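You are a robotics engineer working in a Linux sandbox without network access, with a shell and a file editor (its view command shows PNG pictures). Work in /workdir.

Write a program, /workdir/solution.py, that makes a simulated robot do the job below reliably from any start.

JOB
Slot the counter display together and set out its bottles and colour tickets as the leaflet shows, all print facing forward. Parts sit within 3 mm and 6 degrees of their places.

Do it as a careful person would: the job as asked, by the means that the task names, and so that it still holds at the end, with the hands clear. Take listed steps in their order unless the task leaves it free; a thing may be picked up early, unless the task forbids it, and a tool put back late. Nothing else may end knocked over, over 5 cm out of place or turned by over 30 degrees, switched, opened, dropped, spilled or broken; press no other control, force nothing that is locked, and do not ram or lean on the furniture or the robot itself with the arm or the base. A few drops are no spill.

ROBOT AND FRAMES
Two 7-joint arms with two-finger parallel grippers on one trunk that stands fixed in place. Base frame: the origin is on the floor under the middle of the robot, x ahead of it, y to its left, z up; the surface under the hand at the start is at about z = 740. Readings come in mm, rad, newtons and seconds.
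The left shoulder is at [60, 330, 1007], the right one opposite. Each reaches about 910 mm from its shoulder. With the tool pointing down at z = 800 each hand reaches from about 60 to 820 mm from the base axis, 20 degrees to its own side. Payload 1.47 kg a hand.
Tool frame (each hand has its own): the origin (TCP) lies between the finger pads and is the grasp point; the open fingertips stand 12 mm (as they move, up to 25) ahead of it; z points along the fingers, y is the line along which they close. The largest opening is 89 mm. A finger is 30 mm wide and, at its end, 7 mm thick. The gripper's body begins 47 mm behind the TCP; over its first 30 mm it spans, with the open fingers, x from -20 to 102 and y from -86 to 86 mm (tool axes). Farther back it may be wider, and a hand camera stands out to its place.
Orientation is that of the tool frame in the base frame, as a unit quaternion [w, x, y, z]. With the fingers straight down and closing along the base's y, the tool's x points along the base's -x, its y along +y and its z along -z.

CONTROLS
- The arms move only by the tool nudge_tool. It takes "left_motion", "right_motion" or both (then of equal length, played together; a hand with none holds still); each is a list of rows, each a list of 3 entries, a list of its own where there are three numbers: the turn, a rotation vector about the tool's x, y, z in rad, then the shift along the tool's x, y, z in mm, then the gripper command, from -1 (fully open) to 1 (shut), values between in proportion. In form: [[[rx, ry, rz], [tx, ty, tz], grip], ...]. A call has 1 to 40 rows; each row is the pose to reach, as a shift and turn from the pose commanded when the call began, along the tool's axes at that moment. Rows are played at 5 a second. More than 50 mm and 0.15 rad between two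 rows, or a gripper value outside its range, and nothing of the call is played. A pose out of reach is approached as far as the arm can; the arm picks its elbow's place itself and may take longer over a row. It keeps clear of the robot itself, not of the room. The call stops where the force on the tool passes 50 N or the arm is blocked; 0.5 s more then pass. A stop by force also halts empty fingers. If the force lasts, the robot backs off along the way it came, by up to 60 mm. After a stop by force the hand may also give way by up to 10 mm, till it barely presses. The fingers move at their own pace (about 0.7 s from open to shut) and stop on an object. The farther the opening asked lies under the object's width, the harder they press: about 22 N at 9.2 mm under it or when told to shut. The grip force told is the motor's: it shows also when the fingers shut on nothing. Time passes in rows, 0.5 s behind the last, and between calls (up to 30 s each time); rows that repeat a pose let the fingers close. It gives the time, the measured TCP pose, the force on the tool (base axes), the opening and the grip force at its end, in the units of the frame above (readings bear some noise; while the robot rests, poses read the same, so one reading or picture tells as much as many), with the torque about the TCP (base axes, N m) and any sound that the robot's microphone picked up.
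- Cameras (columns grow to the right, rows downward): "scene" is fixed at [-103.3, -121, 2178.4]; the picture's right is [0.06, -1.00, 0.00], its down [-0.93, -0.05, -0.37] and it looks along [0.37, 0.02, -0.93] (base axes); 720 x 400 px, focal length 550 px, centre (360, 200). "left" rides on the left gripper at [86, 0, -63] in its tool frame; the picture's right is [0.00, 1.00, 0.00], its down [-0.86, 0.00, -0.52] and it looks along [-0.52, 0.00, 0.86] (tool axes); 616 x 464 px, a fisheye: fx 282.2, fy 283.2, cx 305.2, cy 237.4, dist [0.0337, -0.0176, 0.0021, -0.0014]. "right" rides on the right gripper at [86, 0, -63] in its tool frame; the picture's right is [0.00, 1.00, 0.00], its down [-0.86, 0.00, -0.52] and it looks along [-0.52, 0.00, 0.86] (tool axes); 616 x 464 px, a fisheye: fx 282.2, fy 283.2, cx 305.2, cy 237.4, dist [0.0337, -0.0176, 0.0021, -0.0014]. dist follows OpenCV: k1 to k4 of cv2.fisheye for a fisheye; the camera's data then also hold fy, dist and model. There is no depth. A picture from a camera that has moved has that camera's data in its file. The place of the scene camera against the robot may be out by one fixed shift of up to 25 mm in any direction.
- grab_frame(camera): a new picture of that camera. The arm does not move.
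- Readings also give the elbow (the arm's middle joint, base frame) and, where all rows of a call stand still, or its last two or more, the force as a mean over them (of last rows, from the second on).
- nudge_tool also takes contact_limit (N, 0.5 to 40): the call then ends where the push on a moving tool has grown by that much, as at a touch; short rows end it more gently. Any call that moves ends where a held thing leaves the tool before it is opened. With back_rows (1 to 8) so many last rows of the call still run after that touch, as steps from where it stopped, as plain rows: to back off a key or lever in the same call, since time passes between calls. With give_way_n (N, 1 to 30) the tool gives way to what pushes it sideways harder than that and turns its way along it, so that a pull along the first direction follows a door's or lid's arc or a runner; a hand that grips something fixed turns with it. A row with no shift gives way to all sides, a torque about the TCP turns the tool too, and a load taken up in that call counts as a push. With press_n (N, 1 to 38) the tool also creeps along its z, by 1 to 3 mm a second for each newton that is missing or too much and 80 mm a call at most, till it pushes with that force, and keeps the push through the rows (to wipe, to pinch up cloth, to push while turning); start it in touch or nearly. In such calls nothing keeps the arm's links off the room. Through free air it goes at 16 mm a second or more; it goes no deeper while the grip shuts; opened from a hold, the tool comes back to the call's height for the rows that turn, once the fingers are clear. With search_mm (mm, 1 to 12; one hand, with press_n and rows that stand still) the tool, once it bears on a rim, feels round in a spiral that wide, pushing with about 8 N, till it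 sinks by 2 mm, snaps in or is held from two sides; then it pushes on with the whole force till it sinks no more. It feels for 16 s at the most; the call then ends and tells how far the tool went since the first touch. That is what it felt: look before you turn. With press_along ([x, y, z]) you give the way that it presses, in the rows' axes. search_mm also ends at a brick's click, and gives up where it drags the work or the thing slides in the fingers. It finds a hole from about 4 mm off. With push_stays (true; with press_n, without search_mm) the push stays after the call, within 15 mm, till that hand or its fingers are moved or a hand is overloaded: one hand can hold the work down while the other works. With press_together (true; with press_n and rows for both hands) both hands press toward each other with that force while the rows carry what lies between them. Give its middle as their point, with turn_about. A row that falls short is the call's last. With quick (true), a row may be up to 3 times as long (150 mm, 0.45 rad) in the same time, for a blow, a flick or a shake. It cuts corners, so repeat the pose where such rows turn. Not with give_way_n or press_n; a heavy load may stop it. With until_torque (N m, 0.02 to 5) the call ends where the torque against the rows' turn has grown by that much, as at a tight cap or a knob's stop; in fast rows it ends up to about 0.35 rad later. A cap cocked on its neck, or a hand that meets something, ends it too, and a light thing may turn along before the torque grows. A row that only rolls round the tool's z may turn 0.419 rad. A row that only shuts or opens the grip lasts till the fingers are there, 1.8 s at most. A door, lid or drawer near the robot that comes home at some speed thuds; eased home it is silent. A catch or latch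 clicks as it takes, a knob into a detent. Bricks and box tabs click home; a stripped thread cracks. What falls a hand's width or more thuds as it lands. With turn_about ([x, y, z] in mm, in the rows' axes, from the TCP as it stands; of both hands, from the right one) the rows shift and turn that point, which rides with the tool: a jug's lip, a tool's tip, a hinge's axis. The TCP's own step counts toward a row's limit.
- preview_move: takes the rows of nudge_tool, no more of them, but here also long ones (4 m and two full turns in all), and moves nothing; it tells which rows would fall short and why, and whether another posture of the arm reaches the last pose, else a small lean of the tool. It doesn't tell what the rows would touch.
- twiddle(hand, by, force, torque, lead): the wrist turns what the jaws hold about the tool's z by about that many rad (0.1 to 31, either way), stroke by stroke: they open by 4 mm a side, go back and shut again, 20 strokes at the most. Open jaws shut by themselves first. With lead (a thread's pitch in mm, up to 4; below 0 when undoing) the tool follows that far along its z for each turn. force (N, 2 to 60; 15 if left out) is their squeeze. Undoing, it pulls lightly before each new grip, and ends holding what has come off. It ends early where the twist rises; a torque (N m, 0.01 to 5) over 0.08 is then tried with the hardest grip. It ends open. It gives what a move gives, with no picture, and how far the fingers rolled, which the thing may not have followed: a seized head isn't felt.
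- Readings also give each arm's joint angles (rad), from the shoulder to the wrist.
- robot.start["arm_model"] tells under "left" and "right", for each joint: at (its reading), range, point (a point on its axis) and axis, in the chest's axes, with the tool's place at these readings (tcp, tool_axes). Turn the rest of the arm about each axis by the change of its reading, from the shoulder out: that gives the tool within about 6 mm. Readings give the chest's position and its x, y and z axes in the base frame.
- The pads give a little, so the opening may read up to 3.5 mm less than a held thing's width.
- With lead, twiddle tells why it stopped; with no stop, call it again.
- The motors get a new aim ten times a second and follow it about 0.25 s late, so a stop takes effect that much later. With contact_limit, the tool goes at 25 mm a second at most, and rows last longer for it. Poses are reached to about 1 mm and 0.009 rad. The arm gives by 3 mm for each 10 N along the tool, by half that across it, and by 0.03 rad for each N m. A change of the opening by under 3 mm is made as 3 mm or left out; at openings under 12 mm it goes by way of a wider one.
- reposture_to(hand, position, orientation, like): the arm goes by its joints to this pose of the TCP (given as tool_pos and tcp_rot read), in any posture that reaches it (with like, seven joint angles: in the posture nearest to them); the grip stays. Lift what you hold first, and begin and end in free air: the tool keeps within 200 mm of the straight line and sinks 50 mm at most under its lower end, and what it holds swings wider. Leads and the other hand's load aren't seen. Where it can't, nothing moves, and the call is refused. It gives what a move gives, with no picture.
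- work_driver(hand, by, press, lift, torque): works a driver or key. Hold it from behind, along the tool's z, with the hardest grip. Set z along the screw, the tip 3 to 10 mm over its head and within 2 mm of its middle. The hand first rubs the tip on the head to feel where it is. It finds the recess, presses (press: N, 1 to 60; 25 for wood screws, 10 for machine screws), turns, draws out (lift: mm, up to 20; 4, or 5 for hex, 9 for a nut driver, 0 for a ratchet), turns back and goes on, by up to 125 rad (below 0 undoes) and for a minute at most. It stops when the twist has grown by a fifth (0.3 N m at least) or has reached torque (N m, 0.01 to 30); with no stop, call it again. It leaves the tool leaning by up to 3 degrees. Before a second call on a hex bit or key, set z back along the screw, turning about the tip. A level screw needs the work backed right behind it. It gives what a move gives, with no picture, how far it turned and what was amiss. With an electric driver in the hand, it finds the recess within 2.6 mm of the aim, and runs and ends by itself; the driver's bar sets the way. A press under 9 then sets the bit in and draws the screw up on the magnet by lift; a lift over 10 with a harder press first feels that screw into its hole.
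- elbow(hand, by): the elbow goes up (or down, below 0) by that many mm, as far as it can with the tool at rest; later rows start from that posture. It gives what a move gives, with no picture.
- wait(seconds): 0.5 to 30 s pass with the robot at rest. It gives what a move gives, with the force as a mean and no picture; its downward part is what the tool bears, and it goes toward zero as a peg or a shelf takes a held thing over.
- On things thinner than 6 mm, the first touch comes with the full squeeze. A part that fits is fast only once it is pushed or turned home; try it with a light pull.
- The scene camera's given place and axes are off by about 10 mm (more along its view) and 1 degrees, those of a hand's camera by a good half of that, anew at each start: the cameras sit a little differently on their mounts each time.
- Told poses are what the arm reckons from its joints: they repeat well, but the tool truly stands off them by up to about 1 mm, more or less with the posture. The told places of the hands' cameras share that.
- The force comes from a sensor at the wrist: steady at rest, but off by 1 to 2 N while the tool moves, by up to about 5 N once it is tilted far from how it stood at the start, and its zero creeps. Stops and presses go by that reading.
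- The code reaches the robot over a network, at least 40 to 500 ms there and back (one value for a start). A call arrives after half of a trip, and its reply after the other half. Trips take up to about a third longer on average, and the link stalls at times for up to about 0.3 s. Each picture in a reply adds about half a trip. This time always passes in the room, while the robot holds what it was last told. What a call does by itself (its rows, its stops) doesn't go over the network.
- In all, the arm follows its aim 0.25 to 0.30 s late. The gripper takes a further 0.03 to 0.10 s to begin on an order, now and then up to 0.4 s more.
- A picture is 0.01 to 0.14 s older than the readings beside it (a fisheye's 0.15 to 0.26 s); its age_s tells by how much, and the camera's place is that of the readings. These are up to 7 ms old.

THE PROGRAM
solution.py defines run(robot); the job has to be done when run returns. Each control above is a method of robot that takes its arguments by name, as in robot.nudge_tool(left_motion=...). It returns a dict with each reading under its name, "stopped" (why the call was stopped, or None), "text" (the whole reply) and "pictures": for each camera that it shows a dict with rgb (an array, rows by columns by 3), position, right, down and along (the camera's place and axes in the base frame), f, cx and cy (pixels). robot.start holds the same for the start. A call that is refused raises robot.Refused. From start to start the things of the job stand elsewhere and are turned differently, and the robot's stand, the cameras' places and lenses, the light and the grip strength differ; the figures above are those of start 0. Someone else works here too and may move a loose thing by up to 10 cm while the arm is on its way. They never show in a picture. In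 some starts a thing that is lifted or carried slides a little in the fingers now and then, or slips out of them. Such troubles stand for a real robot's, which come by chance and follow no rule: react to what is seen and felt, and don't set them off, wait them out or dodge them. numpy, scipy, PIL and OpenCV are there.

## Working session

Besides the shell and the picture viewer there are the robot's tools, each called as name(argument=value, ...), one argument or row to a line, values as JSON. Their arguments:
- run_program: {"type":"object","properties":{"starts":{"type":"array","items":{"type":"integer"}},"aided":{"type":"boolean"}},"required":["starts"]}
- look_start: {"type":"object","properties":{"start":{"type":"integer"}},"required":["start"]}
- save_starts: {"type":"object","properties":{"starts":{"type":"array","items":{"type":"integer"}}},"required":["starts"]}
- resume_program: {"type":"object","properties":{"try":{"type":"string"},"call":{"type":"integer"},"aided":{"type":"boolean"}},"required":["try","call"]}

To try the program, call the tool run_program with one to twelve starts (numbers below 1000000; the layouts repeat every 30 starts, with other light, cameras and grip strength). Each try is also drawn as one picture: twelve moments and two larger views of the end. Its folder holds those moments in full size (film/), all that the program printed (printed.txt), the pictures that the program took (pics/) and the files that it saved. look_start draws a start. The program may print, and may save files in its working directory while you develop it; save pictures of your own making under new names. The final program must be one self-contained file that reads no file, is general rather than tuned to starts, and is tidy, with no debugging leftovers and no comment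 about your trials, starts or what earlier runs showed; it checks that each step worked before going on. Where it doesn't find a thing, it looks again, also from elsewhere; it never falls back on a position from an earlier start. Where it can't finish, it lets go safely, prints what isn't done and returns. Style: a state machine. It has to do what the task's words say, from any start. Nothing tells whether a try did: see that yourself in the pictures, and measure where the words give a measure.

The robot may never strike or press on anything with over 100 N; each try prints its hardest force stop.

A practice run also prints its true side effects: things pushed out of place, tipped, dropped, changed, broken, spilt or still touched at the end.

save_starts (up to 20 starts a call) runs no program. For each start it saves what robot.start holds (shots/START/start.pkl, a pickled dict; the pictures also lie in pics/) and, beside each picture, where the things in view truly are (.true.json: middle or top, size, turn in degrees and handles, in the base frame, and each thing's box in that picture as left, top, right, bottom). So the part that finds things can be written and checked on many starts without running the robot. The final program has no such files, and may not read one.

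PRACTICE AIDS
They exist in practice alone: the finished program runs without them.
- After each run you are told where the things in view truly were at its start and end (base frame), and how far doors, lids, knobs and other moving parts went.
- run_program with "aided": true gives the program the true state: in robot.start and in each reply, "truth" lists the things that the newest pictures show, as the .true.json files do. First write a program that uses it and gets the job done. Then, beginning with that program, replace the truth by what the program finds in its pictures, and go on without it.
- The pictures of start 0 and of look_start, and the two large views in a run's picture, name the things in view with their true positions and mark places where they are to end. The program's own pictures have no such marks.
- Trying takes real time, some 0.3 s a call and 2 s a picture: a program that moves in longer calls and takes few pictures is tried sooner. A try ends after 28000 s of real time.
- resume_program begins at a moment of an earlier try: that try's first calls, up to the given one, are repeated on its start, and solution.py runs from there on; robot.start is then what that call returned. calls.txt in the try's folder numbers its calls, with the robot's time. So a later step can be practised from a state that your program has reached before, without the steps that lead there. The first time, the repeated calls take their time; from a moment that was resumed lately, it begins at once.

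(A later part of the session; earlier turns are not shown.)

```bash
cd /workdir; cat src/a_geometry.py src/b_vision.py
```

```text
"""Builds the counter display and sets out its bottles and tickets, in the leaflet's order.

The hand cameras are calibrated on the display's base. Every part is found by fitting its outline
to pictures, carried by one hand while the other watches, felt into its place and checked again.
Lengths are in mm, poses are 4 x 4 matrices, and a part's origin is the middle of its foot.
"""
import functools
import itertools

import cv2
import numpy as np
from scipy.ndimage import distance_transform_edt
from scipy.spatial.transform import Rotation


# ---------------------------------------------------------------- poses and boxes

UP = np.array([0., 0, 1])


def frame(place=(0, 0, 0), axes=np.eye(3)):
    pose = np.eye(4)
    pose[:3, :3], pose[:3, 3] = axes, place
    return pose


def shift(x, y, z):
    return frame((x, y, z))


def turn(axis, degrees):
    a, b = {'x': (1, 2), 'y': (2, 0), 'z': (0, 1)}[axis]
    pose = np.eye(4)
    pose[a, a] = pose[b, b] = np.cos(np.radians(degrees))
    pose[b, a] = np.sin(np.radians(degrees))
    pose[a, b] = -pose[b, a]
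    return pose


def inverse(pose):
    return np.linalg.inv(pose)


def carried(pose, points):
    return np.asarray(points, float) @ pose[:3, :3].T + pose[:3, 3]


def screw(step):
    """The pose for a shift and a rotation vector."""
    return frame(step[:3], Rotation.from_rotvec(step[3:]).as_matrix())


def unscrew(pose):
    return np.r_[pose[:3, 3], Rotation.from_matrix(pose[:3, :3]).as_rotvec()]


def apart(a, b):
    """Distance and angle (degrees) between two poses."""
    cosine = ((a[:3, :3] * b[:3, :3]).sum() - 1) / 2
    return np.linalg.norm(a[:3, 3] - b[:3, 3]), np.degrees(np.arccos(np.clip(cosine, -1, 1)))


def raised(pose, height, way=UP):
    return frame(way * height) @ pose


def backed(pose, distance):
    return pose @ shift(0, 0, -distance)


def heading(pose):
    """Turn about the vertical in degrees, told by the pose's y axis."""
    return np.degrees(np.arctan2(-pose[0, 1], pose[1, 1]))


def wrapped(degrees):
    return (degrees + 180) % 360 - 180


def unit(vectors):
    return vectors / (np.linalg.norm(vectors, axis=-1, keepdims=True) + 1e-9)


def dot(a, b):
    return (a * b).sum(-1, keepdims=True)


def square_to(axis, vectors):
    """The direction of what is left of the vectors without their part along the axis."""
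    return unit(vectors - axis * dot(vectors, axis))


def batches(items, size):
    return [items[k:k + size] for k in range(0, len(items), size)]


def ramp(value, zero, one):
    return np.clip((value - zero) / (one - zero), 0, 1)


SIDES = np.array([frame(axes=axes) for axes in Rotation.create_group('O').as_matrix().round()])


def blocks(*spans):
    """Boxes from (x0, x1, y0, y1, z0, z1); each is five rows: middle, three axes, half sizes."""
    spans = np.array(spans, float).reshape(-1, 3, 2)
    boxes = np.zeros((len(spans), 5, 3))
    boxes[:, 0], boxes[:, 1:4], boxes[:, 4] = spans.mean(2), np.eye(3), abs(spans[..., 1] - spans[..., 0]) / 2
    return boxes


def bar(start, end, side, width, depth):
    """A box round a line, with its width toward side; it overhangs both ends by half its depth."""
    along = unit(end - start)
    side = square_to(along, side)
    half = np.linalg.norm(end - start) / 2 + depth / 2, width / 2, depth / 2
    return np.array([[(start + end) / 2, along, side, np.cross(along, side), half]])


def placed(pose, boxes):
    moved = boxes.copy()
    moved[:, :4] = boxes[:, :4] @ pose[:3, :3].T
    moved[:, 0] += pose[:3, 3]
    return moved


def grown(boxes, by):
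    larger = boxes.copy()
    larger[:, 4] = np.maximum(boxes[:, 4] + by, .1)
    return larger


def joined(*groups):
    return np.concatenate([np.zeros((0, 5, 3)), *groups])


def extents(boxes):
    return (abs(boxes[:, 1:4]) * boxes[:, 4, :, None]).sum(1)


def inside(points, boxes):
    if len(points) > 2000:
        return np.concatenate([inside(some, boxes) for some in batches(points, 2000)])
    return (abs((points - boxes[:, :1]) @ boxes[:, 1:4].transpose(0, 2, 1)) <= boxes[:, 4:]).all(2).any(0)


def clearance(these, those, enough=30.):
    """A lower bound of the gap between two sets of boxes, by separating axes."""
    rough = abs(these[:, None, 0] - those[:, 0]) - extents(these)[:, None] - extents(those)
    i, j = np.nonzero(rough.max(2) < enough)
    if not len(i):
        return enough
    a, b = these[i], those[j]
    axes = np.concatenate([a[:, 1:4], b[:, 1:4], unit(np.cross(a[:, 1:4, None], b[:, None, 1:4])).reshape(-1, 9, 3)], 1)
    gap = abs(axes @ (a[:, 0] - b[:, 0])[..., None])
    for box in (a, b):
        gap -= abs(axes @ box[:, 1:4].transpose(0, 2, 1)) @ box[:, 4, :, None]
    return min(enough, float(gap.max(1).min()))


def hidden(eye, points, boxes):
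    """Which of the points have a box between them and the eye."""
    covered = np.zeros(len(points), bool)
    offset, rays = boxes[:, 0] - eye, points - eye
    distance, radius = np.linalg.norm(offset, axis=1), np.linalg.norm(boxes[:, 4], axis=1)
    cone = np.where(distance > radius, np.sqrt(np.maximum(distance ** 2 - radius ** 2, 0)), -np.inf)
    i, j = np.nonzero(unit(rays) @ offset.T >= cone)
    origin = np.einsum('bik,bk->bi', boxes[:, 1:4], -offset)[j]
    ray = np.einsum('nik,nk->ni', boxes[j, 1:4], rays[i]) + 1e-9
    near, far = (-np.sign(ray) * boxes[j, 4] - origin) / ray, (np.sign(ray) * boxes[j, 4] - origin) / ray
    covered[i[np.maximum(near.max(1), 0) < np.minimum(far.min(1), 1)]] = True
    return covered


# ---------------------------------------------------------------- the kit

class Shape:
    """Boxes that stand for a part's body, and wires that give its outline from any side.

    A wire is a point of an edge, its direction, the normals of the faces beside it, the radius it
    is rounded with, and the part's colour there.
    """

    def __init__(self, boxes, wires, slack=.3):
        self.boxes, self.core = boxes, grown(boxes, -slack)
        self.points, self.along, self.one, self.other, self.radius, self.colours = map(np.array, zip(*wires))
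        self.height = (boxes[:, 0, 2] + extents(boxes)[:, 2]).max()
        self.middle = np.average(boxes[:, 0], axis=0, weights=boxes[:, 4].prod(1))
        self.weight = 8e-5 * boxes[:, 4].prod(1).sum()
        self.half = (abs(boxes[:, 0] - (0, 0, self.height / 2)) + extents(boxes)).max(0)

    def outline(self, eye, some=slice(None)):
        """Outline points, outward normals, and which of them count for an eye in the part's frame."""
        one, other = self.one[some], self.other[some]
        normal = unit(np.cross(self.along[some], self.points[some] - eye[..., None, :]))
        normal *= np.where((normal * (one + other)).sum(-1) < 0, -1, 1)[..., None]
        counts = ((normal * one).sum(-1) >= -.01) & ((normal * other).sum(-1) >= -.01)
        return self.points[some] + normal * self.radius[some, None], normal, counts


def spread(half, pitch):
    count = max(1, round(2 * half / pitch))
    return (np.arange(count) + .5) / count * 2 * half - half


def box_wires(boxes, colour, pitch, margin=0.):
    wires, axes = [], np.eye(3)
    for box, k, s, t in itertools.product(boxes, range(3), (-1, 1), (-1, 1)):
        one, other = s * axes[k - 1], t * axes[k - 2]
        if box[4, k] > margin + 1:
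            points = box[0] + (one + other) * box[4] + spread(box[4, k] - margin, pitch)[:, None] * axes[k]
            buried = inside(points + .2 * (one - other), boxes) | inside(points + .2 * (other - one), boxes)
            wires += [(point, axes[k], one, other, 0, colour) for point in points[~buried]]
    return wires


def slot_wires(middle, half, colour):
    wires, axes = [], np.eye(3)
    for k, s in itertools.product(range(2), (-1, 1)):
        out = s * axes[k]
        wires += [(middle - out * half[k] + t * axes[1 - k], axes[1 - k], out, out, 0, colour)
                  for t in spread(half[1 - k] - .5, 6)]
    return wires


def compass(count):
    """Level directions all round, each with the one square to it."""
    return [turn('z', 360 * k / count)[:3, :2].T for k in range(count)]


def ring_wires(radius, height, rounding, up, colour):
    return [(out * (radius - rounding) + [0, 0, height - up * rounding], along, out, (0, 0, up), rounding, colour)
            for out, along in compass(28)]


SIDE, COLUMNS = 112., (78., 26., -26., -78.)
PANEL_X, TICKET_X, MARK_X, TICKET_DEPTH = 9., -84., -90.5, 12.
MAT_Z, TABLE_Z = -18., -26.
CAP_RADIUS, CAP_HEIGHT, POCKET_DEPTH = 13.2, 18.5, 8.
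POCKET_RADIUS = {'cream': 17., 'gold': 19.5}
ORDER = ('amber', 'blue', 'white', 'black')


def base_shape(columns=COLUMNS):
    boxes = blocks((-95, 95, -132, 132, MAT_Z, 0))
    wires = [w for w in box_wires(boxes, 'white', 8) if w[0][2] == 0]
    for y in (SIDE, -SIDE):
        wires += slot_wires(np.array([PANEL_X, y, 0]), (45.4, 3.4), 'white')
    for y in columns:
        wires += slot_wires(np.array([TICKET_X, y, 0]), (2, 17.5), 'white')
    return Shape(boxes, wires)


def panel_shape():
    steps = [(-80, 46), (-72.4, 30), (-67.6, 46), (-44.5, 64), (-30.5, 46), (-22.9, 30), (-18.1, 46), (-8, 82),
             (15.5, 100), (29.5, 82), (37.1, 66), (41.9, 82), (53, 142), (64.1, 113), (68.9, 142), (80, 0)]
    boxes = blocks((-45, 45, -3, 3, 0, 12), *[(a, b, -3, 3, 12, top) for (a, top), (b, _) in zip(steps, steps[1:])])
    return Shape(boxes, box_wires(boxes, 'teal', 6))


def strip_shape(height, colour):
    ends = [(-2, 2, s * a, s * b, foot, height) for s in (-1, 1) for a, b, foot in ((108.5, 115.5, 16), (115.5, 124, 0))]
    boxes = blocks((-2, 2, -108.5, 108.5, 0, height), *ends)
    return Shape(boxes, box_wires(boxes, colour, 6))


def tier_shape(colour):
    boxes = blocks((-25, 25, -124, 124, 0, 12))
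    slots = [w for y in (SIDE, -SIDE) for z in (0, 12) for w in slot_wires(np.array([0, y, z]), (7.4, 3.4), colour)]
    pockets = [((0, y, 12) - out * POCKET_RADIUS[colour], along, out, out, 0, colour)
               for y in COLUMNS for out, along in compass(14)]
    return Shape(boxes, box_wires(boxes, colour, 8) + slots + pockets)


def bottle_shape(radius, height, colour):
    cap, neck, none = 'black' if colour == 'black' else 'white', height - CAP_HEIGHT, np.zeros(3)
    wires = (ring_wires(radius, 0, 4, -1, colour) + ring_wires(radius, neck - 2, 7, 1, colour)
             + ring_wires(CAP_RADIUS, neck, .5, -1, cap) + ring_wires(CAP_RADIUS, height, 1, 1, cap))
    for s in (-1, 1):
        wires += [((0, 0, z), (0, 0, s), none, none, radius, colour) for z in np.arange(6, neck - 9, 5)]
        wires += [((0, 0, z), (0, 0, s), none, none, CAP_RADIUS, cap) for z in np.arange(neck + 2, height - 1, 3)]
    slabs = blocks(*[(-.92 * r, .92 * r, -.53 * r, .53 * r, foot, top)
                     for r, foot, top in ((radius, 0, neck - 4), (CAP_RADIUS, neck - 4, height))])
    return Shape(joined(*[placed(turn('z', angle), slabs) for angle in (0, 60, 120)]), wires, slack=2.5)


def ticket_shape(colour):
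    boxes = blocks((-1.5, 1.5, -17, 17, 0, 32))
    return Shape(boxes, box_wires(boxes, colour, 2.5, margin=2.5))


# The work place, from the base's top as it is first found: where the holders are, and what must not be touched.
PANEL_HOLDERS = [shift(19.5, y, MAT_Z) for y in (-170, -216)]
STRIP_HOLDERS = [shift(x, 290, MAT_Z) for x in (-18.4, 19.6, 57.6, 95.6)]
TICKET_HOLDERS = [shift(-160.4, y, MAT_Z) for y in (96, 32, -32, -96)]
DISPLAY = blocks((-95, 95, -132, 132, 0, 250))
MAT = blocks((-224, 123, -440, 432, TABLE_Z, MAT_Z))
TABLE = blocks((-247, 450, -678, 680, TABLE_Z - 30, TABLE_Z))
WALL = blocks((-1200, 700, -900, -692, -700, 900))
LEAFLET = placed(shift(145, -390, TABLE_Z) @ turn('y', 30), blocks((-5, 90, -275, 275, 0, 310)))
CLOTH = blocks((110, 400, 380, 680, TABLE_Z, 60))
HOLDERS = joined(
    *[placed(at, blocks((x - 8, x + 8, s * 3.5, s * 9.5, 0, 10))) for at in PANEL_HOLDERS for x in (-32, 32) for s in (-1, 1)],
    *[placed(at, blocks((s * 2.5, s * 8.5, y - 8, y + 8, 0, 10))) for at in STRIP_HOLDERS for y in (-80, 80) for s in (-1, 1)],
    *[placed(at, blocks((s * 2, s * 8, -13, 13, 0, 10))) for at in TICKET_HOLDERS for s in (-1, 1)])


class Thing:
    """A part: its pose (None while it is not found), and where it stands in the job.

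    A part is vouched for when it has been missed, and then found again in the same place.
    It is astray from when it is found as it fell until it has been set down again.
    lettering is the height, half length and half size of the line printed on its front.
    """

    def __init__(self, name, kind, shape, colour, diameter=0., lettering=None):
        self.name, self.kind, self.shape, self.colour, self.diameter = name, kind, shape, colour, diameter
        self.lettering, self.pose, self.last_pose = lettering, None, None
        self.done, self.given_up, self.vouched, self.astray = False, False, False, False

    def lose(self):
        self.pose, self.last_pose, self.done, self.astray = None, self.pose, False, False

    def last_place(self):
        return carried(self.last_pose, self.shape.middle)

    def lies(self):
        return self.pose[2, 2] < .7

    def boxes(self):
        return placed(self.pose, self.shape.boxes)

    def middle(self):
        return carried(self.pose, self.shape.middle)

    def turned(self, *turns):
        """Its pose after each of the turns about its own centre."""
        centre = shift(0, 0, self.shape.height / 2)
        return [self.pose @ centre @ rotation @ inverse(centre) for rotation in turns]


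# ---------------------------------------------------------------- pictures

# Hue, its spread (degrees), and the least saturation of each colour.
HUES = {'teal': (177, 22, .25), 'green': (135, 30, .13), 'pink': (350, 20, .14), 'gold': (40, 13, .4),
        'cream': (45, 20, .1), 'amber': (15, 14, .4), 'blue': (230, 16, .38)}
VIEW_DOUBT = np.array([.45, .45, .45, .0013, .0013, .0013])
MOUNT_DOUBT = np.array([6, 6, 6, .012, .012, .012])


class Camera:
    """What is learnt about a hand camera: how it sits on its mount, and its colour cast."""

    def __init__(self, picture):
        self.mount = np.eye(4)
        self.balance_on(picture)

    def balance_on(self, picture):
        pixels = picture['rgb'].reshape(-1, 3)[::7].astype(float)
        pixels = pixels[(pixels.max(1) < 250) & (pixels.min(1) > .6 * pixels.max(1))]
        light = pixels[pixels.sum(1) > np.percentile(pixels.sum(1), 80)]
        cast = np.median(light / light.mean(1, keepdims=True), axis=0)
        self.balance = (np.array([1.02, 1.005, .975]) / cast).astype(np.float32)


class View:
    """A fisheye picture, with the robot's parts that stood in the way when it was taken."""

    def __init__(self, picture, camera, robot_boxes):
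        u, _, v = np.linalg.svd(np.array([picture['right'], picture['down'], picture['along']], float).T)
        self.told, self.camera = frame(picture['position'], u @ v), camera
        self.robot_boxes = np.array([box for box in robot_boxes if not inside(self.told[None, :3, 3], grown(box[None], 10))[0]])
< truncated lines 373-448 >
...rmals, others)
    return wires[free], points[free], normals[free]


def trace(view, thing, others, reach):
    """Looks for the thing's edge across its expected outline, up to reach steps either way.

    A step is a pixel, or more where the thing is near or round. Edges that have the thing's colour
    inside are preferred, but others count too, since glossy faces mirror what is near them.
    """
    wires, points, normals = visible(view, thing, others)
    pixels, colours, radius = view.project(points), thing.shape.colours[wires], thing.shape.radius[wires, None]
    per_mm = (view.project(points + .1 * normals) - pixels) / .1
    size = np.clip(np.linalg.norm(per_mm, axis=1, keepdims=True) * np.where(radius > 3, .9, .45), 1, 2.2)
    across, steps = unit(per_mm), np.arange(-reach - 3, reach + 3.1, .5)
    line = pixels[:, None] + steps[:, None] * (across * size)[:, None]
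    rgb, match = sample(view.rgb, line), view.matching(colours, line)
    deep = view.matching(colours, view.project(points - np.minimum(radius, 8) * normals))[:, None] * (radius > 3)

    def part(values, offset):
        return values[:, 6 + offset:len(steps) - 6 + offset]

    below, here, above = (np.linalg.norm(part(rgb, k + 1) - part(rgb, k - 1), axis=-1) for k in (-1, 0, 1))
    within, without = np.maximum(part(match, -3) + part(match, -5), 1.2 * deep) / 2, (part(match, 3) + part(match, 5)) / 2
    strength = contrast(part(rgb, -3), part(rgb, 3))
    worth = (here >= below) & (here > above) & (strength > np.where(within > .35, .06, .1))
    merit = worth * np.maximum(within * (1 - .75 * without), .15) * strength / (strength + .25) * np.exp(-.5 * (steps[6:-6] / reach) ** 2)
    rows, best = np.arange(len(wires)), merit.argmax(1)
    a, b, c = below[rows, best], here[rows, best], above[rows, best]
    offset = steps[6 + best] + .25 * np.clip((c - a) / (2 * b - a - c + 1e-9), -1, 1)
    found, trust = merit[rows, best] > 0, np.where(within[rows, best] > .35, 1, .5)
    edges = carried(inverse(thing.pose), points), normals, pixels + offset[:, None] * across * size, across / size, trust
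    return len(wires), *(values[found] for values in edges)


def fit(views, doubts, surroundings, reaches=(6, 4, 2.5, 2), pivots=None, mounts=False):
    """Moves things so that their outlines agree with the views.

    doubts gives for each thing how far it may be off (three shifts, three turns) about its pivot,
    which is its own pose unless pivots names another. surroundings(thing) gives what may hide it.
    With mounts the cameras' seats are fitted too. Returns, for each thing, how many points of its
    outline were found, and how many should be visible.
    """
    things, cameras = list(doubts), list(dict.fromkeys(view.camera for view in views)) if mounts else []
    slot = {item: slice(6 * k, 6 * k + 6) for k, item in enumerate([*things, *views, *cameras])}
    doubt = np.concatenate([*[doubts[thing] for thing in things], *[VIEW_DOUBT] * len(views), *[MOUNT_DOUBT] * len(cameras)])
    pivot = {thing: screw(unscrew((pivots or {}).get(thing, thing.pose))) for thing in things}
    rest = {thing: screw(unscrew(inverse(pivot[thing]) @ thing.pose)) for thing in things}
    seats, state = {camera: camera.mount for camera in cameras}, np.zeros(len(doubt))
    for view in views:
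        view.error = np.eye(4)

    def leverage(pose, points, slopes):
        return np.hstack([slopes @ pose[:3, :3], np.cross(points - pose[:3, 3], slopes) @ pose[:3, :3]])

    for reach in reaches:
        traces = {}
        for thing in things:
            others = surroundings(thing)
            traces.update({(thing, view): trace(view, thing, others, reach) for view in views})
        for width in (.6 * reach, .35 * reach, .2 * reach, .2 * reach):
            matrix, pull, hits = np.diag(doubt ** -2.), -state / doubt ** 2, dict.fromkeys(things, 0)
            for (thing, view), (_, local, normals, seen, across, trust) in traces.items():
                points = carried(thing.pose, local)
                pixels = view.project(points)
                miss = ((seen - pixels) * across).sum(1)
                slopes = normals * ((view.project(points + .1 * normals) - pixels) * across).sum(1, keepdims=True) / .1
                rows = np.zeros((len(points), len(doubt)))
                rows[:, slot[thing]] = leverage(pivot[thing] @ screw(state[slot[thing]]), points, slopes)
                rows[:, slot[view]] = -leverage(view.pose, points, slopes)
                if mounts:
                    rows[:, slot[view.camera]] = rows[:, slot[view]]
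                weights = trust / (1 + (miss / width) ** 2) / max(1, reach / 2.5) ** 2
                matrix += rows.T @ (rows * weights[:, None])
                pull += rows.T @ (miss * weights)
                hits[thing] += trust[abs(miss) < 1.1].sum()
            state += np.linalg.solve(matrix, pull)
            for thing in things:
                thing.pose = pivot[thing] @ screw(state[slot[thing]]) @ rest[thing]
            for view in views:
                view.error = screw(state[slot[view]])
            for camera in cameras:
                camera.mount = seats[camera] @ screw(state[slot[camera]])
    return {thing: (hits[thing], sum(traces[thing, view][0] for view in views)) for thing in things}


def share_of(hits, count):
    """The share of an outline that was found, marked down where little of it shows."""
    return hits / (count + 8)


def sweep(views, thing, poses, depth, others, count=150):
    """Scores many poses of a thing: its colour depth mm inside the outline, and a change across it."""
    shape, axes, places = thing.shape, poses[:, :3, :3], poses[:, None, :3, 3]
    some = np.random.default_rng(0).permutation(len(shape.points))[:count]
    gained, asked = np.zeros(len(poses)), np.zeros(len(poses))
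    for view in views:
        eye = view.pose[:3, 3]
        points, normals, counts = shape.outline(((eye - places) @ axes)[:, 0], some)
        points, normals = points @ axes.transpose(0, 2, 1) + places, normals @ axes.transpose(0, 2, 1)
        which, wires = np.nonzero(counts)
        points, normals = points[which, wires], normals[which, wires]
        inner, outer = view.project(points - depth * normals), view.project(points + depth * normals)
        free = view.shows(inner) & view.shows(outer)
        cells, back = np.unique(np.round(points[free] / 8).astype(np.int64) @ [1, 1 << 12, 1 << 24], True, True)[1:]
        probes = points[free][cells]
        free[free] = ~hidden(eye, probes + 12 * unit(eye - probes), joined(others, view.robot_boxes))[back]
        which, colours, inner, outer = which[free], shape.colours[some][wires[free]], inner[free], outer[free]
        change = contrast(sample(view.rgb, inner), sample(view.rgb, outer))
        score = view.matching(colours, inner) * (1 - .3 * view.matching(colours, outer)) * change / (change + .1)
        gained += np.bincount(which, score, len(poses))
        asked += np.bincount(which, minlength=len(poses))
    return gained / (asked + .15 * asked.max() + 1)


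def tinted(views, colour, points):
    """Which points show the colour, with some edge near by, in most of the views that reach them."""
    agree, shown = np.zeros(len(points)), np.zeros(len(points))
    for view in views:
        pixels = view.project(points)
        free = view.shows(pixels) & ~hidden(view.pose[:3, 3], points, view.robot_boxes)
        likely = cv2.dilate(view.match(colour), np.ones((5, 5))) * cv2.dilate(view.edges().astype(np.uint8), np.ones((61, 61)))
        agree += free * sample(likely, pixels)
        shown += free
    return agree > .55 * np.maximum(shown, 1)


def likeliest(views, thing, poses, depth, others, count):
    """The best few of the poses, no two alike."""
    scores = np.concatenate([np.zeros(0)] + [sweep(views, thing, some, depth, others) for some in batches(poses, 3000)])
    middles, best = poses[:, :3, :3] @ thing.shape.middle + poses[:, :3, 3], []
    while len(best) < count and len(scores) and scores.max() > .12:
        k = scores.argmax()
        best.append(poses[k])
        alike = (np.linalg.norm(middles - middles[k], axis=1) < 4 * depth) & ((poses * poses[k])[:, :3, :3].sum((1, 2)) > 2.5)
        scores[alike] = 0
    return best


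def lattice(origin, xs, ys, attitudes=(np.eye(4),)):
    """Every attitude at every point of a grid in the x-y plane of origin."""
    poses = np.tile(np.array(attitudes)[:, None], (1, len(xs) * len(ys), 1, 1))
    poses[..., :2, 3] += np.array(np.meshgrid(xs, ys)).reshape(2, -1).T
    return origin @ poses.reshape(-1, 4, 4)


def around(half, step):
    return np.arange(-half, half + step / 2, step)


# ---------------------------------------------------------------- fallen parts

def hull(views, colour, points, screens, twins):
    """Which points show the colour, or glare next to it, in nearly all the views that see them; and how far from an edge.

    A view tells nothing about a point that it shows in front of one of the twins, which have that colour too.
    """
    shown, agrees = np.zeros((2, len(views), len(points)), bool)
    within = np.zeros(shown.shape, np.float32)
    for k, view in enumerate(views):
        pixels, match = view.project(points), view.match(colour)
        match = np.maximum(match, view.glare * (cv2.dilate(match, np.ones((25, 25))) > .6))
        patch = cv2.erode(cv2.dilate(match, np.ones((7, 7))), np.ones((5, 5))) > .4
        scale = np.linalg.norm(points - view.pose[:3, 3], axis=1) / view.focal[0]
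        shown[k], agrees[k] = view.shows(pixels), sample(patch.astype(np.float32), pixels) > .3
        within[k] = np.minimum(sample(distance_transform_edt(patch & ~view.edges()).astype(np.float32), pixels) * scale, 40)
    likely = np.nonzero((agrees & shown).sum(0) >= 2)[0]
    for some, (k, view) in itertools.product(np.array_split(likely, 1 + len(likely) // 8000), enumerate(views)):
        eye = view.pose[:3, 3]
        shown[k, some] &= ~hidden(eye, points[some], joined(screens, view.robot_boxes)) & ~hidden(eye, 3 * points[some] - 2 * eye, twins)
    agree = (agrees & shown).sum(0)
    return agree >= np.maximum(2, .7 * shown.sum(0)), (within * shown).sum(0) / np.maximum(agree, 1)


def bred(poses, scores, count, shape, size, chance):
    """The best few poses, no two alike, each with a dozen more that lie about size from it."""
    poses = poses[np.argsort(-scores)[:40 * count]]
    features = np.hstack([poses[:, :3, :3] @ shape.middle + poses[:, :3, 3], poses[:, :3, 1:3].reshape(-1, 6) * shape.half.max() / 1.5])
    poses = poses[np.sort(np.unique(np.round(features / (3 * size)), axis=0, return_index=True)[1])[:count]]
    parents = np.repeat(poses, 12, 0)
    steps = chance.normal(0, size, (len(parents), 6)) * chance.choice((.3, 1, 1, 2.5), (len(parents), 1))
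    levers = np.maximum(np.roll(shape.half, 1), np.roll(shape.half, 2))
    offspring = parents.copy()
    offspring[:, :3, :3] = parents[:, :3, :3] @ Rotation.from_rotvec(1.5 * steps[:, 3:] / levers).as_matrix()
    offspring[:, :3, 3] += (parents - offspring)[:, :3, :3] @ shape.middle + steps[:, :3]
    return np.concatenate([poses, offspring])


def homed(views, thing, poses, others, count):
    """The best few poses near the given ones, by a random search that narrows down."""
    chance = np.random.default_rng(0)
    for depth, kept in ((5, 300), (4, 200), (3, 120), (2.5, 80), (2, 60)):
        scores = np.concatenate([sweep(views, thing, some, depth, others, 60) for some in batches(poses, 3000)])
        poses = bred(poses, scores, min(kept, 20 + len(poses) // 20), thing.shape, depth / 2, chance)
    return likeliest(views, thing, poses, 2, others, count)


def tumbled(views, thing, floor, span, solids, twins, barred):
    """Poses of any attitude, within span of a point of the floor, in which the thing would fill what shows its colour."""
    chance, shape, step, count = np.random.default_rng(0), thing.shape, 4., 200000
    size = np.array([2 * (span + shape.half.max()), 2 * (span + shape.half.max()), 260]) // step
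    corner, cells = floor - size * step * (.5, .5, 0), np.indices(size.astype(int)).reshape(3, -1).T
    filled, within = hull(views, thing.colour, corner + step * cells, grown(solids, -.5), twins)
    filled[filled] = ~inside(corner + step * cells[filled], barred)
    middles = (corner + step * cells)[filled]
    middles = middles[np.linalg.norm((middles - floor)[:, :2], axis=1) < span]
    middles = middles[inside(middles, grown(solids, 1.3 * shape.half.max()))]
    if len(middles) < 10:
        return np.zeros((0, 4, 4))
    distances = np.minimum(step * distance_transform_edt(~filled.reshape(size.astype(int))), 25)
    distances += .5 * np.maximum(within * filled - 2 * shape.half.min() - 2, 0).reshape(distances.shape)
    body = chance.permutation(shape.points[shape.colours == thing.colour])[:40]

    def filling(poses):
        points = body @ poses[:, :3, :3].transpose(0, 2, 1) + poses[:, None, :3, 3] - corner
        index = np.clip(np.round(points / step), 0, size - 1).astype(int)
        return np.minimum(points[..., 2].min(1), 0) - distances[index[..., 0], index[..., 1], index[..., 2]].mean(1)

    odds = (abs(SIDES[:, 2, :3]) @ shape.half) ** -.7
    odds[SIDES[:, 2, 2] > .5] = odds.max()
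    tilts = Rotation.from_rotvec(chance.normal(0, 1, (count, 3)) * chance.choice((.01, .15, .5), (count, 1)))
    poses = SIDES[chance.choice(len(SIDES), count, p=odds / odds.sum())]
    poses[:, :3, :3] = (tilts * Rotation.from_rotvec(chance.uniform(0, 7, (count, 1)) * (0, 0, 1))).as_matrix() @ poses[:, :3, :3]
    poses[:, :3, 3] = chance.choice(middles, count)
    poses[:, :3, 3] += chance.uniform(-2, 2, (count, 3)) - poses[:, :3, :3] @ shape.middle
    for size_of_step, kept in ((6, 3000), (4, 3000), (3, 3000), (2, 3000), (1.5, 600)):
        scores = np.concatenate([filling(some) for some in batches(poses, 10000)])
        poses = bred(poses, scores, kept, shape, size_of_step, chance)
    return poses


def lettering(views, thing, pose, others):
    """How plainly the views show print where the thing would have it at this pose; None if they do not see that face."""
    height, half, size = thing.lettering
    across, heights = np.meshgrid(around(half, 1), height + size * np.array([-1.8, 1.8, -.5, 0, .5]))
    points, plain = carried(pose, np.stack([0 * across - thing.shape.half[0], across, heights], -1)), []
    for view in views:
        eye, pixels = view.pose[:3, 3], view.project(points)
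        covered = hidden(eye, points.reshape(-1, 3), joined(others, grown(view.robot_boxes, 2))).reshape(5, -1)
        free = (view.shows(pixels) & ~covered).all(0)
        if unit(points.mean((0, 1)) - eye) @ pose[:3, 0] > .4 and free.mean() > .35:
            grey = sample(view.rgb.mean(2), pixels[:, free])
            marks = abs(grey[2:] - np.clip(grey[2:], grey[:2].min(0), grey[:2].max(0)))
            plain.append(marks.mean() / (.05 + grey.mean()))
    return np.mean(plain) if plain else None
```

```bash
cd /workdir; sed -n 22,112p src/b_vision.py
```

```text
        light = pixels[pixels.sum(1) > np.percentile(pixels.sum(1), 80)]
        cast = np.median(light / light.mean(1, keepdims=True), axis=0)
        self.balance = (np.array([1.02, 1.005, .975]) / cast).astype(np.float32)


class View:
    """A fisheye picture, with the robot's parts that stood in the way when it was taken."""

    def __init__(self, picture, camera, robot_boxes):
        u, _, v = np.linalg.svd(np.array([picture['right'], picture['down'], picture['along']], float).T)
        self.told, self.camera = frame(picture['position'], u @ v), camera
        self.robot_boxes = np.array([box for box in robot_boxes if not inside(self.told[None, :3, 3], grown(box[None], 10))[0]])
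        self.focal, self.centre = np.array([picture['f'], picture['fy']]), np.array([picture['cx'], picture['cy']])
        self.lens, self.error = picture['dist'], np.eye(4)
        rgb = cv2.GaussianBlur(picture['rgb'].astype(np.float32), (0, 0), .7)
        clipped = ramp(rgb, 232, 250)
        rgb *= camera.balance
        rgb += (rgb.max(2, keepdims=True) - rgb) * clipped
        self.rgb, self.matches = rgb / np.float32(np.percentile(rgb[::4, ::4].mean(2), 92)), {}
        self.glare = clipped.max(2)

    @property
    def pose(self):
        return self.told @ self.camera.mount @ self.error

    def project(self, points):
        local = carried(inverse(self.pose), points)
        radius = np.hypot(local[..., 0], local[..., 1]) + 1e-9
        angle = np.arctan2(radius, local[..., 2])
        square, k = np.minimum(angle, 1.4) ** 2, self.lens
        bent = angle * (1 + square * (k[0] + square * (k[1] + square * (k[2] + square * k[3]))))
        return local[..., :2] * (bent / radius)[..., None] * self.focal + self.centre

    def shows(self, pixels):
        size = np.array(self.rgb.shape[1::-1])
        return ((pixels > 5) & (pixels < size - 6)).all(-1) & (np.linalg.norm(pixels - self.centre, axis=-1) < 300)

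    def match(self, colour):
        """How well each pixel agrees with a colour, from 0 to 1."""
        if colour not in self.matches:
            hue, saturation, value = cv2.split(cv2.cvtColor(self.rgb, cv2.COLOR_RGB2HSV))
            if colour == 'white':
                match = ramp(saturation, .32, .2) * ramp(value, .15, .3)
                match *= ramp((self.rgb[..., 2] - self.rgb[..., 0]) / (value + .01), .13, .06)
            elif colour == 'black':
                match = ramp(value, .42, .22) * ramp(saturation * value, .09, .05)
            else:
                middle, width, least = HUES[colour]
                match = ramp(abs(wrapped(hue - middle)), 1.4 * width, .8 * width) * ramp(saturation, .7 * least, 1.2 * least)
                match *= ramp(saturation * value, .015, .035)
                if colour == 'cream':
                    match = np.maximum(match * ramp(value, .25, .4), .7 * self.glare) * ramp(saturation, .55, .42)
            self.matches[colour] = match.astype(np.float32)
        return self.matches[colour]

    def edges(self):
        return cv2.morphologyEx(self.rgb.mean(2), cv2.MORPH_GRADIENT, np.ones((3, 3))) > .06

    def matching(self, colours, pixels):
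        """Agreement at pixels whose first index runs along colours."""
        result = np.zeros(pixels.shape[:-1], np.float32)
        for colour in set(colours):
            result[colours == colour] = sample(self.match(colour), pixels[colours == colour])
        return result


def sample(image, pixels):
    flat = pixels.reshape(-1, 2).astype(np.float32)
    padded = np.zeros((len(flat) // 1024 + 1, 1024, 2), np.float32)
    padded.reshape(-1, 2)[:len(flat)] = flat
    values = cv2.remap(image, padded, None, cv2.INTER_LINEAR)
    return values.reshape(-1, *image.shape[2:])[:len(flat)].reshape(pixels.shape[:-1] + image.shape[2:])


def contrast(one, other):
    return np.linalg.norm(one - other, axis=-1) / (.35 + (one + other).mean(-1) / 2)


def visible(view, thing, others):
    """The outline of a thing as far as a view can show it: wires, points, normals."""
    eye = view.pose[:3, 3]
    points, normals, counts = thing.shape.outline(carried(inverse(thing.pose), eye))
    points, normals = carried(thing.pose, points), normals @ thing.pose[:3, :3].T
    wires = np.nonzero(counts & view.shows(view.project(points)))[0]
    points, normals = points[wires], normals[wires]
    free = ~hidden(eye, points, joined(placed(thing.pose, thing.shape.core), grown(view.robot_boxes, 1.5)))
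    forward = points + 2 * unit(eye - points)
    free &= ~hidden(eye, forward, others) & ~hidden(eye, forward - 1.5 * normals, others)
    return wires[free], points[free], normals[free]
```

```bash
cd /workdir; cat src/c_arm.py
```

```text
# ---------------------------------------------------------------- the arms

class Trouble(Exception):
    """A step did not work as planned."""


DOWN = frame(axes=np.diag([-1., 1, -1]))
CAMERA_PLACE = np.array([86., 0, -63])
UPPER_ARM, FOREARM, STRETCH_LIMIT, ELBOW_PLAY = 297.7, 351.2, 645., 55.
TRAVEL_GAP, TRAVEL_STEP, SAG = 12., 32., 24.
PALM = blocks((-22, 35, -54, 54, -80, -46), (-37, 37, -50, 50, -150, -80), (-58, -33, -25, 25, -118, -80),
              (73, 112, -14, 14, -97, -62), (35, 112, -12, 12, -160, -90), (-46, 46, -56, 46, -305, -150))


def attitude(yaw, lean=0.):
    """The tool pointing down, leaning about its closing axis (above 0 lifts the camera) and turned."""
    return turn('z', yaw) @ turn('y', lean) @ DOWN


def tip_length(opening):
    return np.sqrt(55 ** 2 - (opening / 2 - 9) ** 2) - 29.9


def hand_boxes(opening):
    """The hand in the tool's frame; the first four boxes are the fingers' ends."""
    half, tip = opening / 2, tip_length(opening)
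    swing = np.arcsin((half - 9) / 55) + np.radians(28)
    wide, high = 36.5 + 51 * np.sin(swing), 51 * np.cos(swing) - 91
    parts = [(15, half, half + 7, tip - 12, tip), (16, half, half + 12.5, tip - 38, tip - 12),
             (10, half + 2, half + 22, tip - 52, tip - 38), (16, half + 4, half + 33, -76, tip - 52),
             (8, 20, (half + 33 + wide) / 2, -80, (tip - 54 + high + 9) / 2), (8, 20, wide, -95, high + 8)]
    return joined(blocks(*[(-x, x, s * a, s * b, c, d) for x, a, b, c, d in parts for s in (-1, 1)]), PALM)


def line(start, end, step, spin=None):
    """Evenly spaced poses after start up to end; spin is the turn about the vertical on the way."""
    spin = wrapped(heading(end) - heading(start)) if spin is None else spin
    first, last = ((turn('z', -heading(pose)) @ pose)[:3, :3] for pose in (start, end))
    tilt, way = Rotation.from_matrix(first.T @ last).as_rotvec(), end[:3, 3] - start[:3, 3]
    count = int(max(np.linalg.norm(way) / step, (abs(np.radians(spin)) + np.linalg.norm(tilt)) / .11)) + 1
    return [frame(start[:3, 3] + way * s) @ turn('z', heading(start) + spin * s) @ frame(axes=first) @ screw(np.r_[0, 0, 0, tilt * s])
            for s in np.arange(1, count + 1) / count]


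class Link:
    """The robot's controls, with the newest readings kept."""

    def __init__(self, robot):
        self.robot, self.reading = robot, robot.start

    def call(self, control, **arguments):
        try:
            reply = getattr(self.robot, control)(**arguments)
        except self.robot.Refused as refusal:
            raise Trouble(f'{control} was refused: {refusal}')
        if 'left_tool_pos' in reply:
            self.reading = reply
        DEV.call(control, arguments, reply)  #DEV
        return reply


class Arm:
    """One arm: its readings, what it can reach, the room it takes up, and its moves."""

    def __init__(self, link, name):
        self.link, self.name, self.side = link, name, 1 if name == 'left' else -1
        self.model = {key: np.array(value) for key, value in link.robot.start['arm_model'][name].items()}
        self.chest = frame(link.reading['chest position'])
        self.shoulder = carried(self.chest, self.model['point'][0])
        self.camera = Camera(link.robot.start['pictures'][name])
        self.rest = frame(self.shoulder + [265, 0, 110]) @ attitude(180)
        self.asked_opening, self.asked_axes = 89., self.pose[:3, :3]
        self.load, self.grip, self.width, self.sag, self.snags = None, None, 0., 0., []

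    def read(self, key):
        return self.link.reading[f'{self.name}_{key}']

    @property
    def pose(self):
        w, x, y, z = self.read('tcp_rot')
        return frame(self.read('tool_pos'), Rotation.from_quat([x, y, z, w]).as_matrix())

    @property
    def aim(self):
        """Where the tool is, turned as it was last asked to be."""
        return frame(self.read('tool_pos'), self.asked_axes)

    @property
    def angles(self):
        return np.array(self.read('joint angles'))

    def joints(self, pose):
        """The arm with its elbow on top: the tool's root, the wrist, the elbow, and the forearm's two axes."""
        tool = pose[..., :3, 2]
        cuff = pose[..., :3, 3] - 247 * tool
        forearm = unit(cuff - self.shoulder) + [0, 0, .3]
        for _ in range(5):
            wrist = cuff - 76 * square_to(tool, forearm)
            along = unit(wrist - self.shoulder)
            span, up = dot(wrist - self.shoulder, along), square_to(along, np.array([0, 0, 1]))
            ahead = (span ** 2 + UPPER_ARM ** 2 - FOREARM ** 2) / (2 * span)
            height = np.sqrt(np.maximum(UPPER_ARM ** 2 - ahead ** 2, 0))
            slope = np.arctan2(height, span - ahead) + .2225
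            forearm = along * np.cos(slope) - up * np.sin(slope)
        return cuff, wrist, self.shoulder + along * ahead + up * height, forearm, -along * np.sin(slope) - up * np.cos(slope)

    def posture(self, pose):
        """The arm's stretch, and the wrist's twist, bend and roll; the roll cannot pass 0 or 360 degrees."""
        cuff, wrist, _, forearm, under = self.joints(pose)
        x, y, z = (pose[..., :3, k] for k in range(3))
        twist, bend = (np.arccos(np.clip(cosine, -1, 1)) for cosine in (dot(square_to(forearm, z), under), dot(forearm, z)))
        roll = np.arctan2(dot(wrist - cuff, y), dot(wrist - cuff, x)) % (2 * np.pi)
        return np.linalg.norm(wrist - self.shoulder, axis=-1), *(np.degrees(angle[..., 0]) for angle in (twist, bend, roll))

    def off_limits(self, pose):
        """Whether the hand would be too near the trunk or over the shoulder, or where it has lately been stopped."""
        place = pose[..., :3, 3]
        cuff = place - 247 * pose[..., :3, 2]
        near = (place[..., 0] < 200) | (cuff[..., 0] < 130) | (np.linalg.norm((cuff - self.shoulder)[..., :2], axis=-1) < 140)
        return near | (np.linalg.norm(place[..., None, :] - np.reshape(self.snags, (-1, 3)), axis=-1) < 20).any(-1)

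    def strain(self, pose):
        """How awkward a pose is; infinite where the arm cannot take it."""
        stretch, twist, bend, roll = self.posture(pose)
        slack = 180 - abs(roll - 180)
        possible = (stretch > 160) & (stretch < STRETCH_LIMIT) & (twist < 85) & (bend > 10) & (slack > 14) & ~self.off_limits(pose)
        excesses = (stretch - 612) / 16, (260 - stretch) / 40, (twist - 45) / 20, (30 - bend) / 10, (40 - slack) / 14
        return np.where(possible, (np.maximum(excesses, 0) ** 2).sum(0), np.inf)[()]

    def effort(self, pose):
        """The strain, and more where the tool is turned far from pointing down or the wrist is folded back."""
        excesses = (pose[..., 2, 2] + .55) / .22, (abs(pose[..., 2, 1]) - .4) / .3, (self.posture(pose)[2] - 90) / 10
        return self.strain(pose) + (np.maximum(excesses, 0) ** 2).sum(0) + np.where(pose[..., 2, 2] > -.05, np.inf, 0)

    def bearing(self, point):
        return np.degrees(np.arctan2(point[1] - self.shoulder[1], point[0] - self.shoulder[0]))

    def eased(self, pose):
        """The pose, tilted toward the shoulder if that brings it into reach."""
        toward = self.bearing(pose[:3, 3])
        for degrees in (0, 2, 4, 7, 10, 14, 18):
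            tilted = frame(pose[:3, 3]) @ turn('z', toward) @ turn('y', -degrees) @ turn('z', -toward) @ frame(axes=pose[:3, :3])
            if self.posture(tilted)[0] < STRETCH_LIMIT - 3:
                return tilted
        return pose

    def links(self, tool, wrist, elbow, play=0.):
        """Boxes round the wrist, the forearm, the upper arm, and the elbow's housing, which stands out to the side."""
        cuff, out = tool[:3, 3] - 247 * tool[:3, 2], self.side * unit(np.cross(elbow - self.shoulder, wrist - self.shoulder))
        hinge, housing = self.side * unit(np.cross(tool[:3, 2], cuff - wrist)), elbow + out * (68 + play / 2)
        return joined(bar(cuff, wrist, hinge, 140, 92), bar(wrist + 24 * hinge, elbow + 24 * hinge, hinge, 156, 95),
                      bar(elbow, self.shoulder, out, 130 + 2 * play, 110), bar(housing, housing + .2 * (wrist - elbow), out, 136 + play, 96))

    def links_at(self, angles):
        tool, points, _ = self.chain(angles)
        return self.links(tool, points[4], points[3])

    def boxes(self, pose=None, opening=None):
        """The hand and arm as they stand, or as they would stand at a pose."""
        links = self.links_at(self.angles) if pose is None else self.links(pose, *self.joints(pose)[1:3], ELBOW_PLAY / 2)
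        return joined(placed(self.pose if pose is None else pose, hand_boxes(self.read('opening') if opening is None else opening)), links)

    def gap(self, pose, obstacles, opening=None, some=slice(None)):
        """The room that the arm, or some of its boxes, would have at a pose; a load may hang lower by its sag."""
        load = [placed(raised(pose, -sag) @ inverse(self.grip), self.load.shape.boxes) for sag in (0, self.sag)] if self.load else []
        return clearance(joined(self.boxes(pose, opening)[some], *load), obstacles)

    def go(self, goal, obstacles, opening=None):
        """Goes to the goal if there is a clear way, and tells whether there was."""
        legs = self.route(goal, obstacles, max(self.read('opening'), opening or 0))
        if legs:
            self.asked_opening = opening or self.asked_opening
            self.follow(legs, obstacles)
        return bool(legs)

    def route(self, goal, obstacles, opening):
        """Legs of poses that lead to the goal clear of the obstacles, or None."""
        start = self.pose
        _, twist, bend, roll = self.posture(start)
        most_twist, least_bend, least_slack = max(92, twist + 3), min(8, bend - 2), min(12, 178 - abs(roll - 180))

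        def gap(pose):
            return self.gap(pose, obstacles, opening)

        def leg(first, last, step=TRAVEL_STEP):
            """The straight way between two poses; it may be as tight as they are only near them."""
            spin = wrapped(heading(last) - heading(first))
            spin += 360 * round((self.posture(last)[3] - self.posture(first)[3] - spin) / 360)
            poses = line(first, last, step, spin)
            stretch, twist, bend, roll = self.posture(np.array(poses))
            possible = (stretch > 155) & (stretch < STRETCH_LIMIT + 3) & (twist < most_twist) & (bend > least_bend)
            possible[1:] &= ~self.off_limits(np.array(poses))[1:]
            if not possible.all() or abs(roll - 180).max() > 180 - least_slack or abs(np.diff(roll)).max(initial=0) > 30:
                return None
            before, after = gap(first) - 2, gap(last) - 2
            clear = all(gap(pose) >= min(TRAVEL_GAP, before + k, after + len(poses) - k) for k, pose in enumerate(poses[:-1]))
            return poses if clear else None

        def exits(pose):
            """Chains of ever higher poses that lead away from a pose."""
            chains = [[pose]]
            for height in (30, 35, 40, 45, 50, 60):
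                last = chains[-1][-1]
                higher = max((self.eased(shift(-back, 0, height) @ last) for back in (0, 12)), key=lambda pose: min(gap(pose), 16))
                if gap(higher) < min(TRAVEL_GAP, gap(last) - 1) or not leg(last, higher):
                    break
                chains.append(chains[-1] + [higher])
            return chains

        def stitched(up, vias, down):
            stops = [up[-1], *vias, down[-1]]
            rise, fall = ([pose for a, b in zip(chain, chain[1:]) for pose in line(a, b, 20)] for chain in (up, down[::-1]))
            return [poses for poses in (rise, *map(leg, stops, stops[1:]), fall) if poses]

        if gap(goal) < 0:
            return None
        ups, downs = ([chain for chain in chains if gap(chain[-1]) >= TRAVEL_GAP] or chains[-1:] for chains in map(exits, (start, goal)))
        pairs = sorted(itertools.product(ups, downs), key=lambda pair: len(pair[0] + pair[1]) + abs(pair[0][-1][2, 3] - pair[1][-1][2, 3]) / 60)
        for up, down in pairs[:16] + pairs[16:][-1:]:
            if leg(up[-1], down[-1]):
                return stitched(up, [], down)
        chance, outward, inward = np.random.default_rng(0), *([(chain, []) for chain in chains[::-2]] for chains in (ups, downs))
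        for count in range(120):
            place = chance.dirichlet((1, 1, 1)) @ np.array([start, goal, self.rest])[:, :3, 3] + chance.normal(0, 30 + count, 3)
            via = frame((*place[:2], chance.uniform(930, 1200))) @ attitude(self.bearing(place) + chance.uniform(40, 320))
            if self.strain(via) < 3 and gap(via) >= TRAVEL_GAP:
                out = next(((up, vias + [via]) for up, vias in outward[:7] if leg((up + vias)[-1], via)), None)
                back = next(((down, [via] + vias) for down, vias in inward[:7] if leg(via, (vias + down[-1:])[0])), None)
                if out and back:
                    return stitched(out[0], out[1] + back[1][1:], back[0])
                outward, inward = outward + [out] * bool(out), inward + [back] * bool(back)
        return None

    def play(self, poses, **options):
        """Sends poses as rows. Returns why the arm stopped early, or None."""
        while poses:
            origin = self.pose
            if apart(origin, frame(axes=self.asked_axes))[1] < .7:
                origin[:3, :3] = self.asked_axes
            rows = [unscrew(inverse(origin) @ pose) for pose in poses[:40]]
            rows = list(itertools.takewhile(lambda row: np.linalg.norm(row[3:]) < 1.9, rows))
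            command = float(np.clip(1 - 2 * self.asked_opening / 89, -1, 1))
            motion = [[row[3:].tolist(), row[:3].tolist(), command] for row in rows]
            stopped = self.link.call('nudge_tool', **{f'{self.name}_motion': motion}, **options)['stopped']
            self.asked_axes = (self.pose if stopped else poses[len(rows) - 1])[:3, :3]
            if self.load:
                self.load.pose = self.pose @ inverse(self.grip)
                if not self.holds():
                    raise Trouble(f'the {self.load.name} left the fingers')
            if stopped:
                return stopped
            distance, angle = apart(self.pose, poses[len(rows) - 1])
            if distance > 10 or angle > 2.5:
                return 'it fell short'
            poses = poses[len(rows):]
        return None

    def holds(self):
        return self.read('opening') > max(1.5, self.width - 6)

    def chain(self, angles):
        """The tool's pose, and a point and the axis of each joint, at some joint angles."""
        pose, points, axes = self.chest, [], []
        for point, axis, angle in zip(self.model['point'], self.model['axis'], angles - self.model['at']):
            points.append(carried(pose, point))
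            axes.append(pose[:3, :3] @ axis)
            pose = pose @ frame(point) @ screw(np.r_[0, 0, 0, axis * angle]) @ frame(-point)
        return pose @ frame(self.model['tcp'], self.model['tool_axes'].T), np.array(points), np.array(axes)

    def nearer(self, angles, goal, free=np.ones(7)):
        """The least change of the free joints that brings the tool to the goal, to first order."""
        pose, points, axes = self.chain(angles)
        miss = np.r_[(goal - pose)[:3, 3] / 300, unscrew(goal @ inverse(pose))[3:]]
        change = np.linalg.pinv(np.hstack([np.cross(axes, pose[:3, 3] - points) / 300, axes]) * free[:, None], .003).T @ miss
        return angles + change / max(1, abs(change).max() / .4)

    def swing(self, angles):
        """How far the elbow has left its place on top; at 1 it has used up its play."""
        pose, points, _ = self.chain(angles)
        return max(np.linalg.norm(self.joints(pose)[2] - points[3]) / ELBOW_PLAY, abs(angles[2]))

    def playable(self, poses, obstacles):
        """How many of the poses the arm can pass before its elbow swings out too far, or toward an obstacle."""
        angles = self.angles
        most, least = max(.85, self.swing(angles) + .2), min(15, clearance(self.links_at(angles)[1:], obstacles) - 1)
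        for count, pose in enumerate(poses):
            angles = self.nearer(self.nearer(angles, pose), pose)
            if self.swing(angles) > most or clearance(self.links_at(angles)[1:], obstacles) < least:
                return count
        return len(poses)

    def raise_elbow(self, obstacles):
        """Brings the elbow back on top, with the tool kept still if it has little room."""
        if self.gap(self.pose, obstacles, some=slice(-3)) > 25:
            self.straighten(self.aim)
        else:
            self.link.call('elbow', hand=self.name, by=300)

    def follow(self, legs, obstacles):
        """Plays legs through free air, stopping to raise the elbow where it would swing out."""
        for poses in legs:
            while poses:
                count = self.playable(poses, obstacles)
                if count < len(poses) and self.swing(self.angles) > (.5 if count else .2):
                    self.raise_elbow(obstacles)
                    count = self.playable(poses, obstacles)
                stopped = self.play(poses[:max(count, 1)])
                if stopped:
                    reached = np.argmin([apart(pose, self.pose)[0] for pose in poses])
                    self.snags.append(poses[min(reached + 1, len(poses) - 1)][:3, 3])
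                    raise Trouble(f'the {self.name} arm did not get through: {stopped}')
                poses = poses[max(count, 1):]
        if self.swing(self.angles) > .3 and abs(self.angles[6]) > 2.6:
            self.raise_elbow(obstacles)

    def feel(self, goal, force, step=2.):
        """Moves gently toward the goal. Returns whether something was met."""
        return self.play(line(self.pose, goal, step), contact_limit=force) is not None

    def settle(self, goal):
        """Goes to the goal with a fading wobble, which keeps the wrist's joints from sticking short of it."""
        wobble = [goal @ screw(np.r_[0, 0, 0, .6 * size, .6 * size, size]) for size in (.024, -.018, .013, -.009, .006, -.003, 0)]
        if self.play(line(self.pose, goal, 10) + wobble):
            raise Trouble(f'the {self.name} hand met something')

    def set_fingers(self, opening, pose=None):
        self.asked_opening = opening
        self.play([self.aim if pose is None else pose] * 4)

    def straighten(self, pose):
        """Goes to a pose in free air by the joints, so that the elbow ends up on top."""
        _, _, bend, roll = self.posture(pose)
        like = np.radians([-self.side * self.bearing(self.joints(pose)[1]), -15, 0, 115, 0, bend, self.side * (roll - 180)])
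        for _ in range(14):
            like = self.nearer(like, pose, np.arange(7) != 2)
        x, y, z, w = Rotation.from_matrix(pose[:3, :3]).as_quat().tolist()
        try:
            self.link.call('reposture_to', hand=self.name, position=pose[:3, 3].tolist(), orientation=[w, x, y, z], like=like.tolist())
        except Trouble:
            self.link.call('elbow', hand=self.name, by=300)
        self.asked_axes = self.pose[:3, :3]
```

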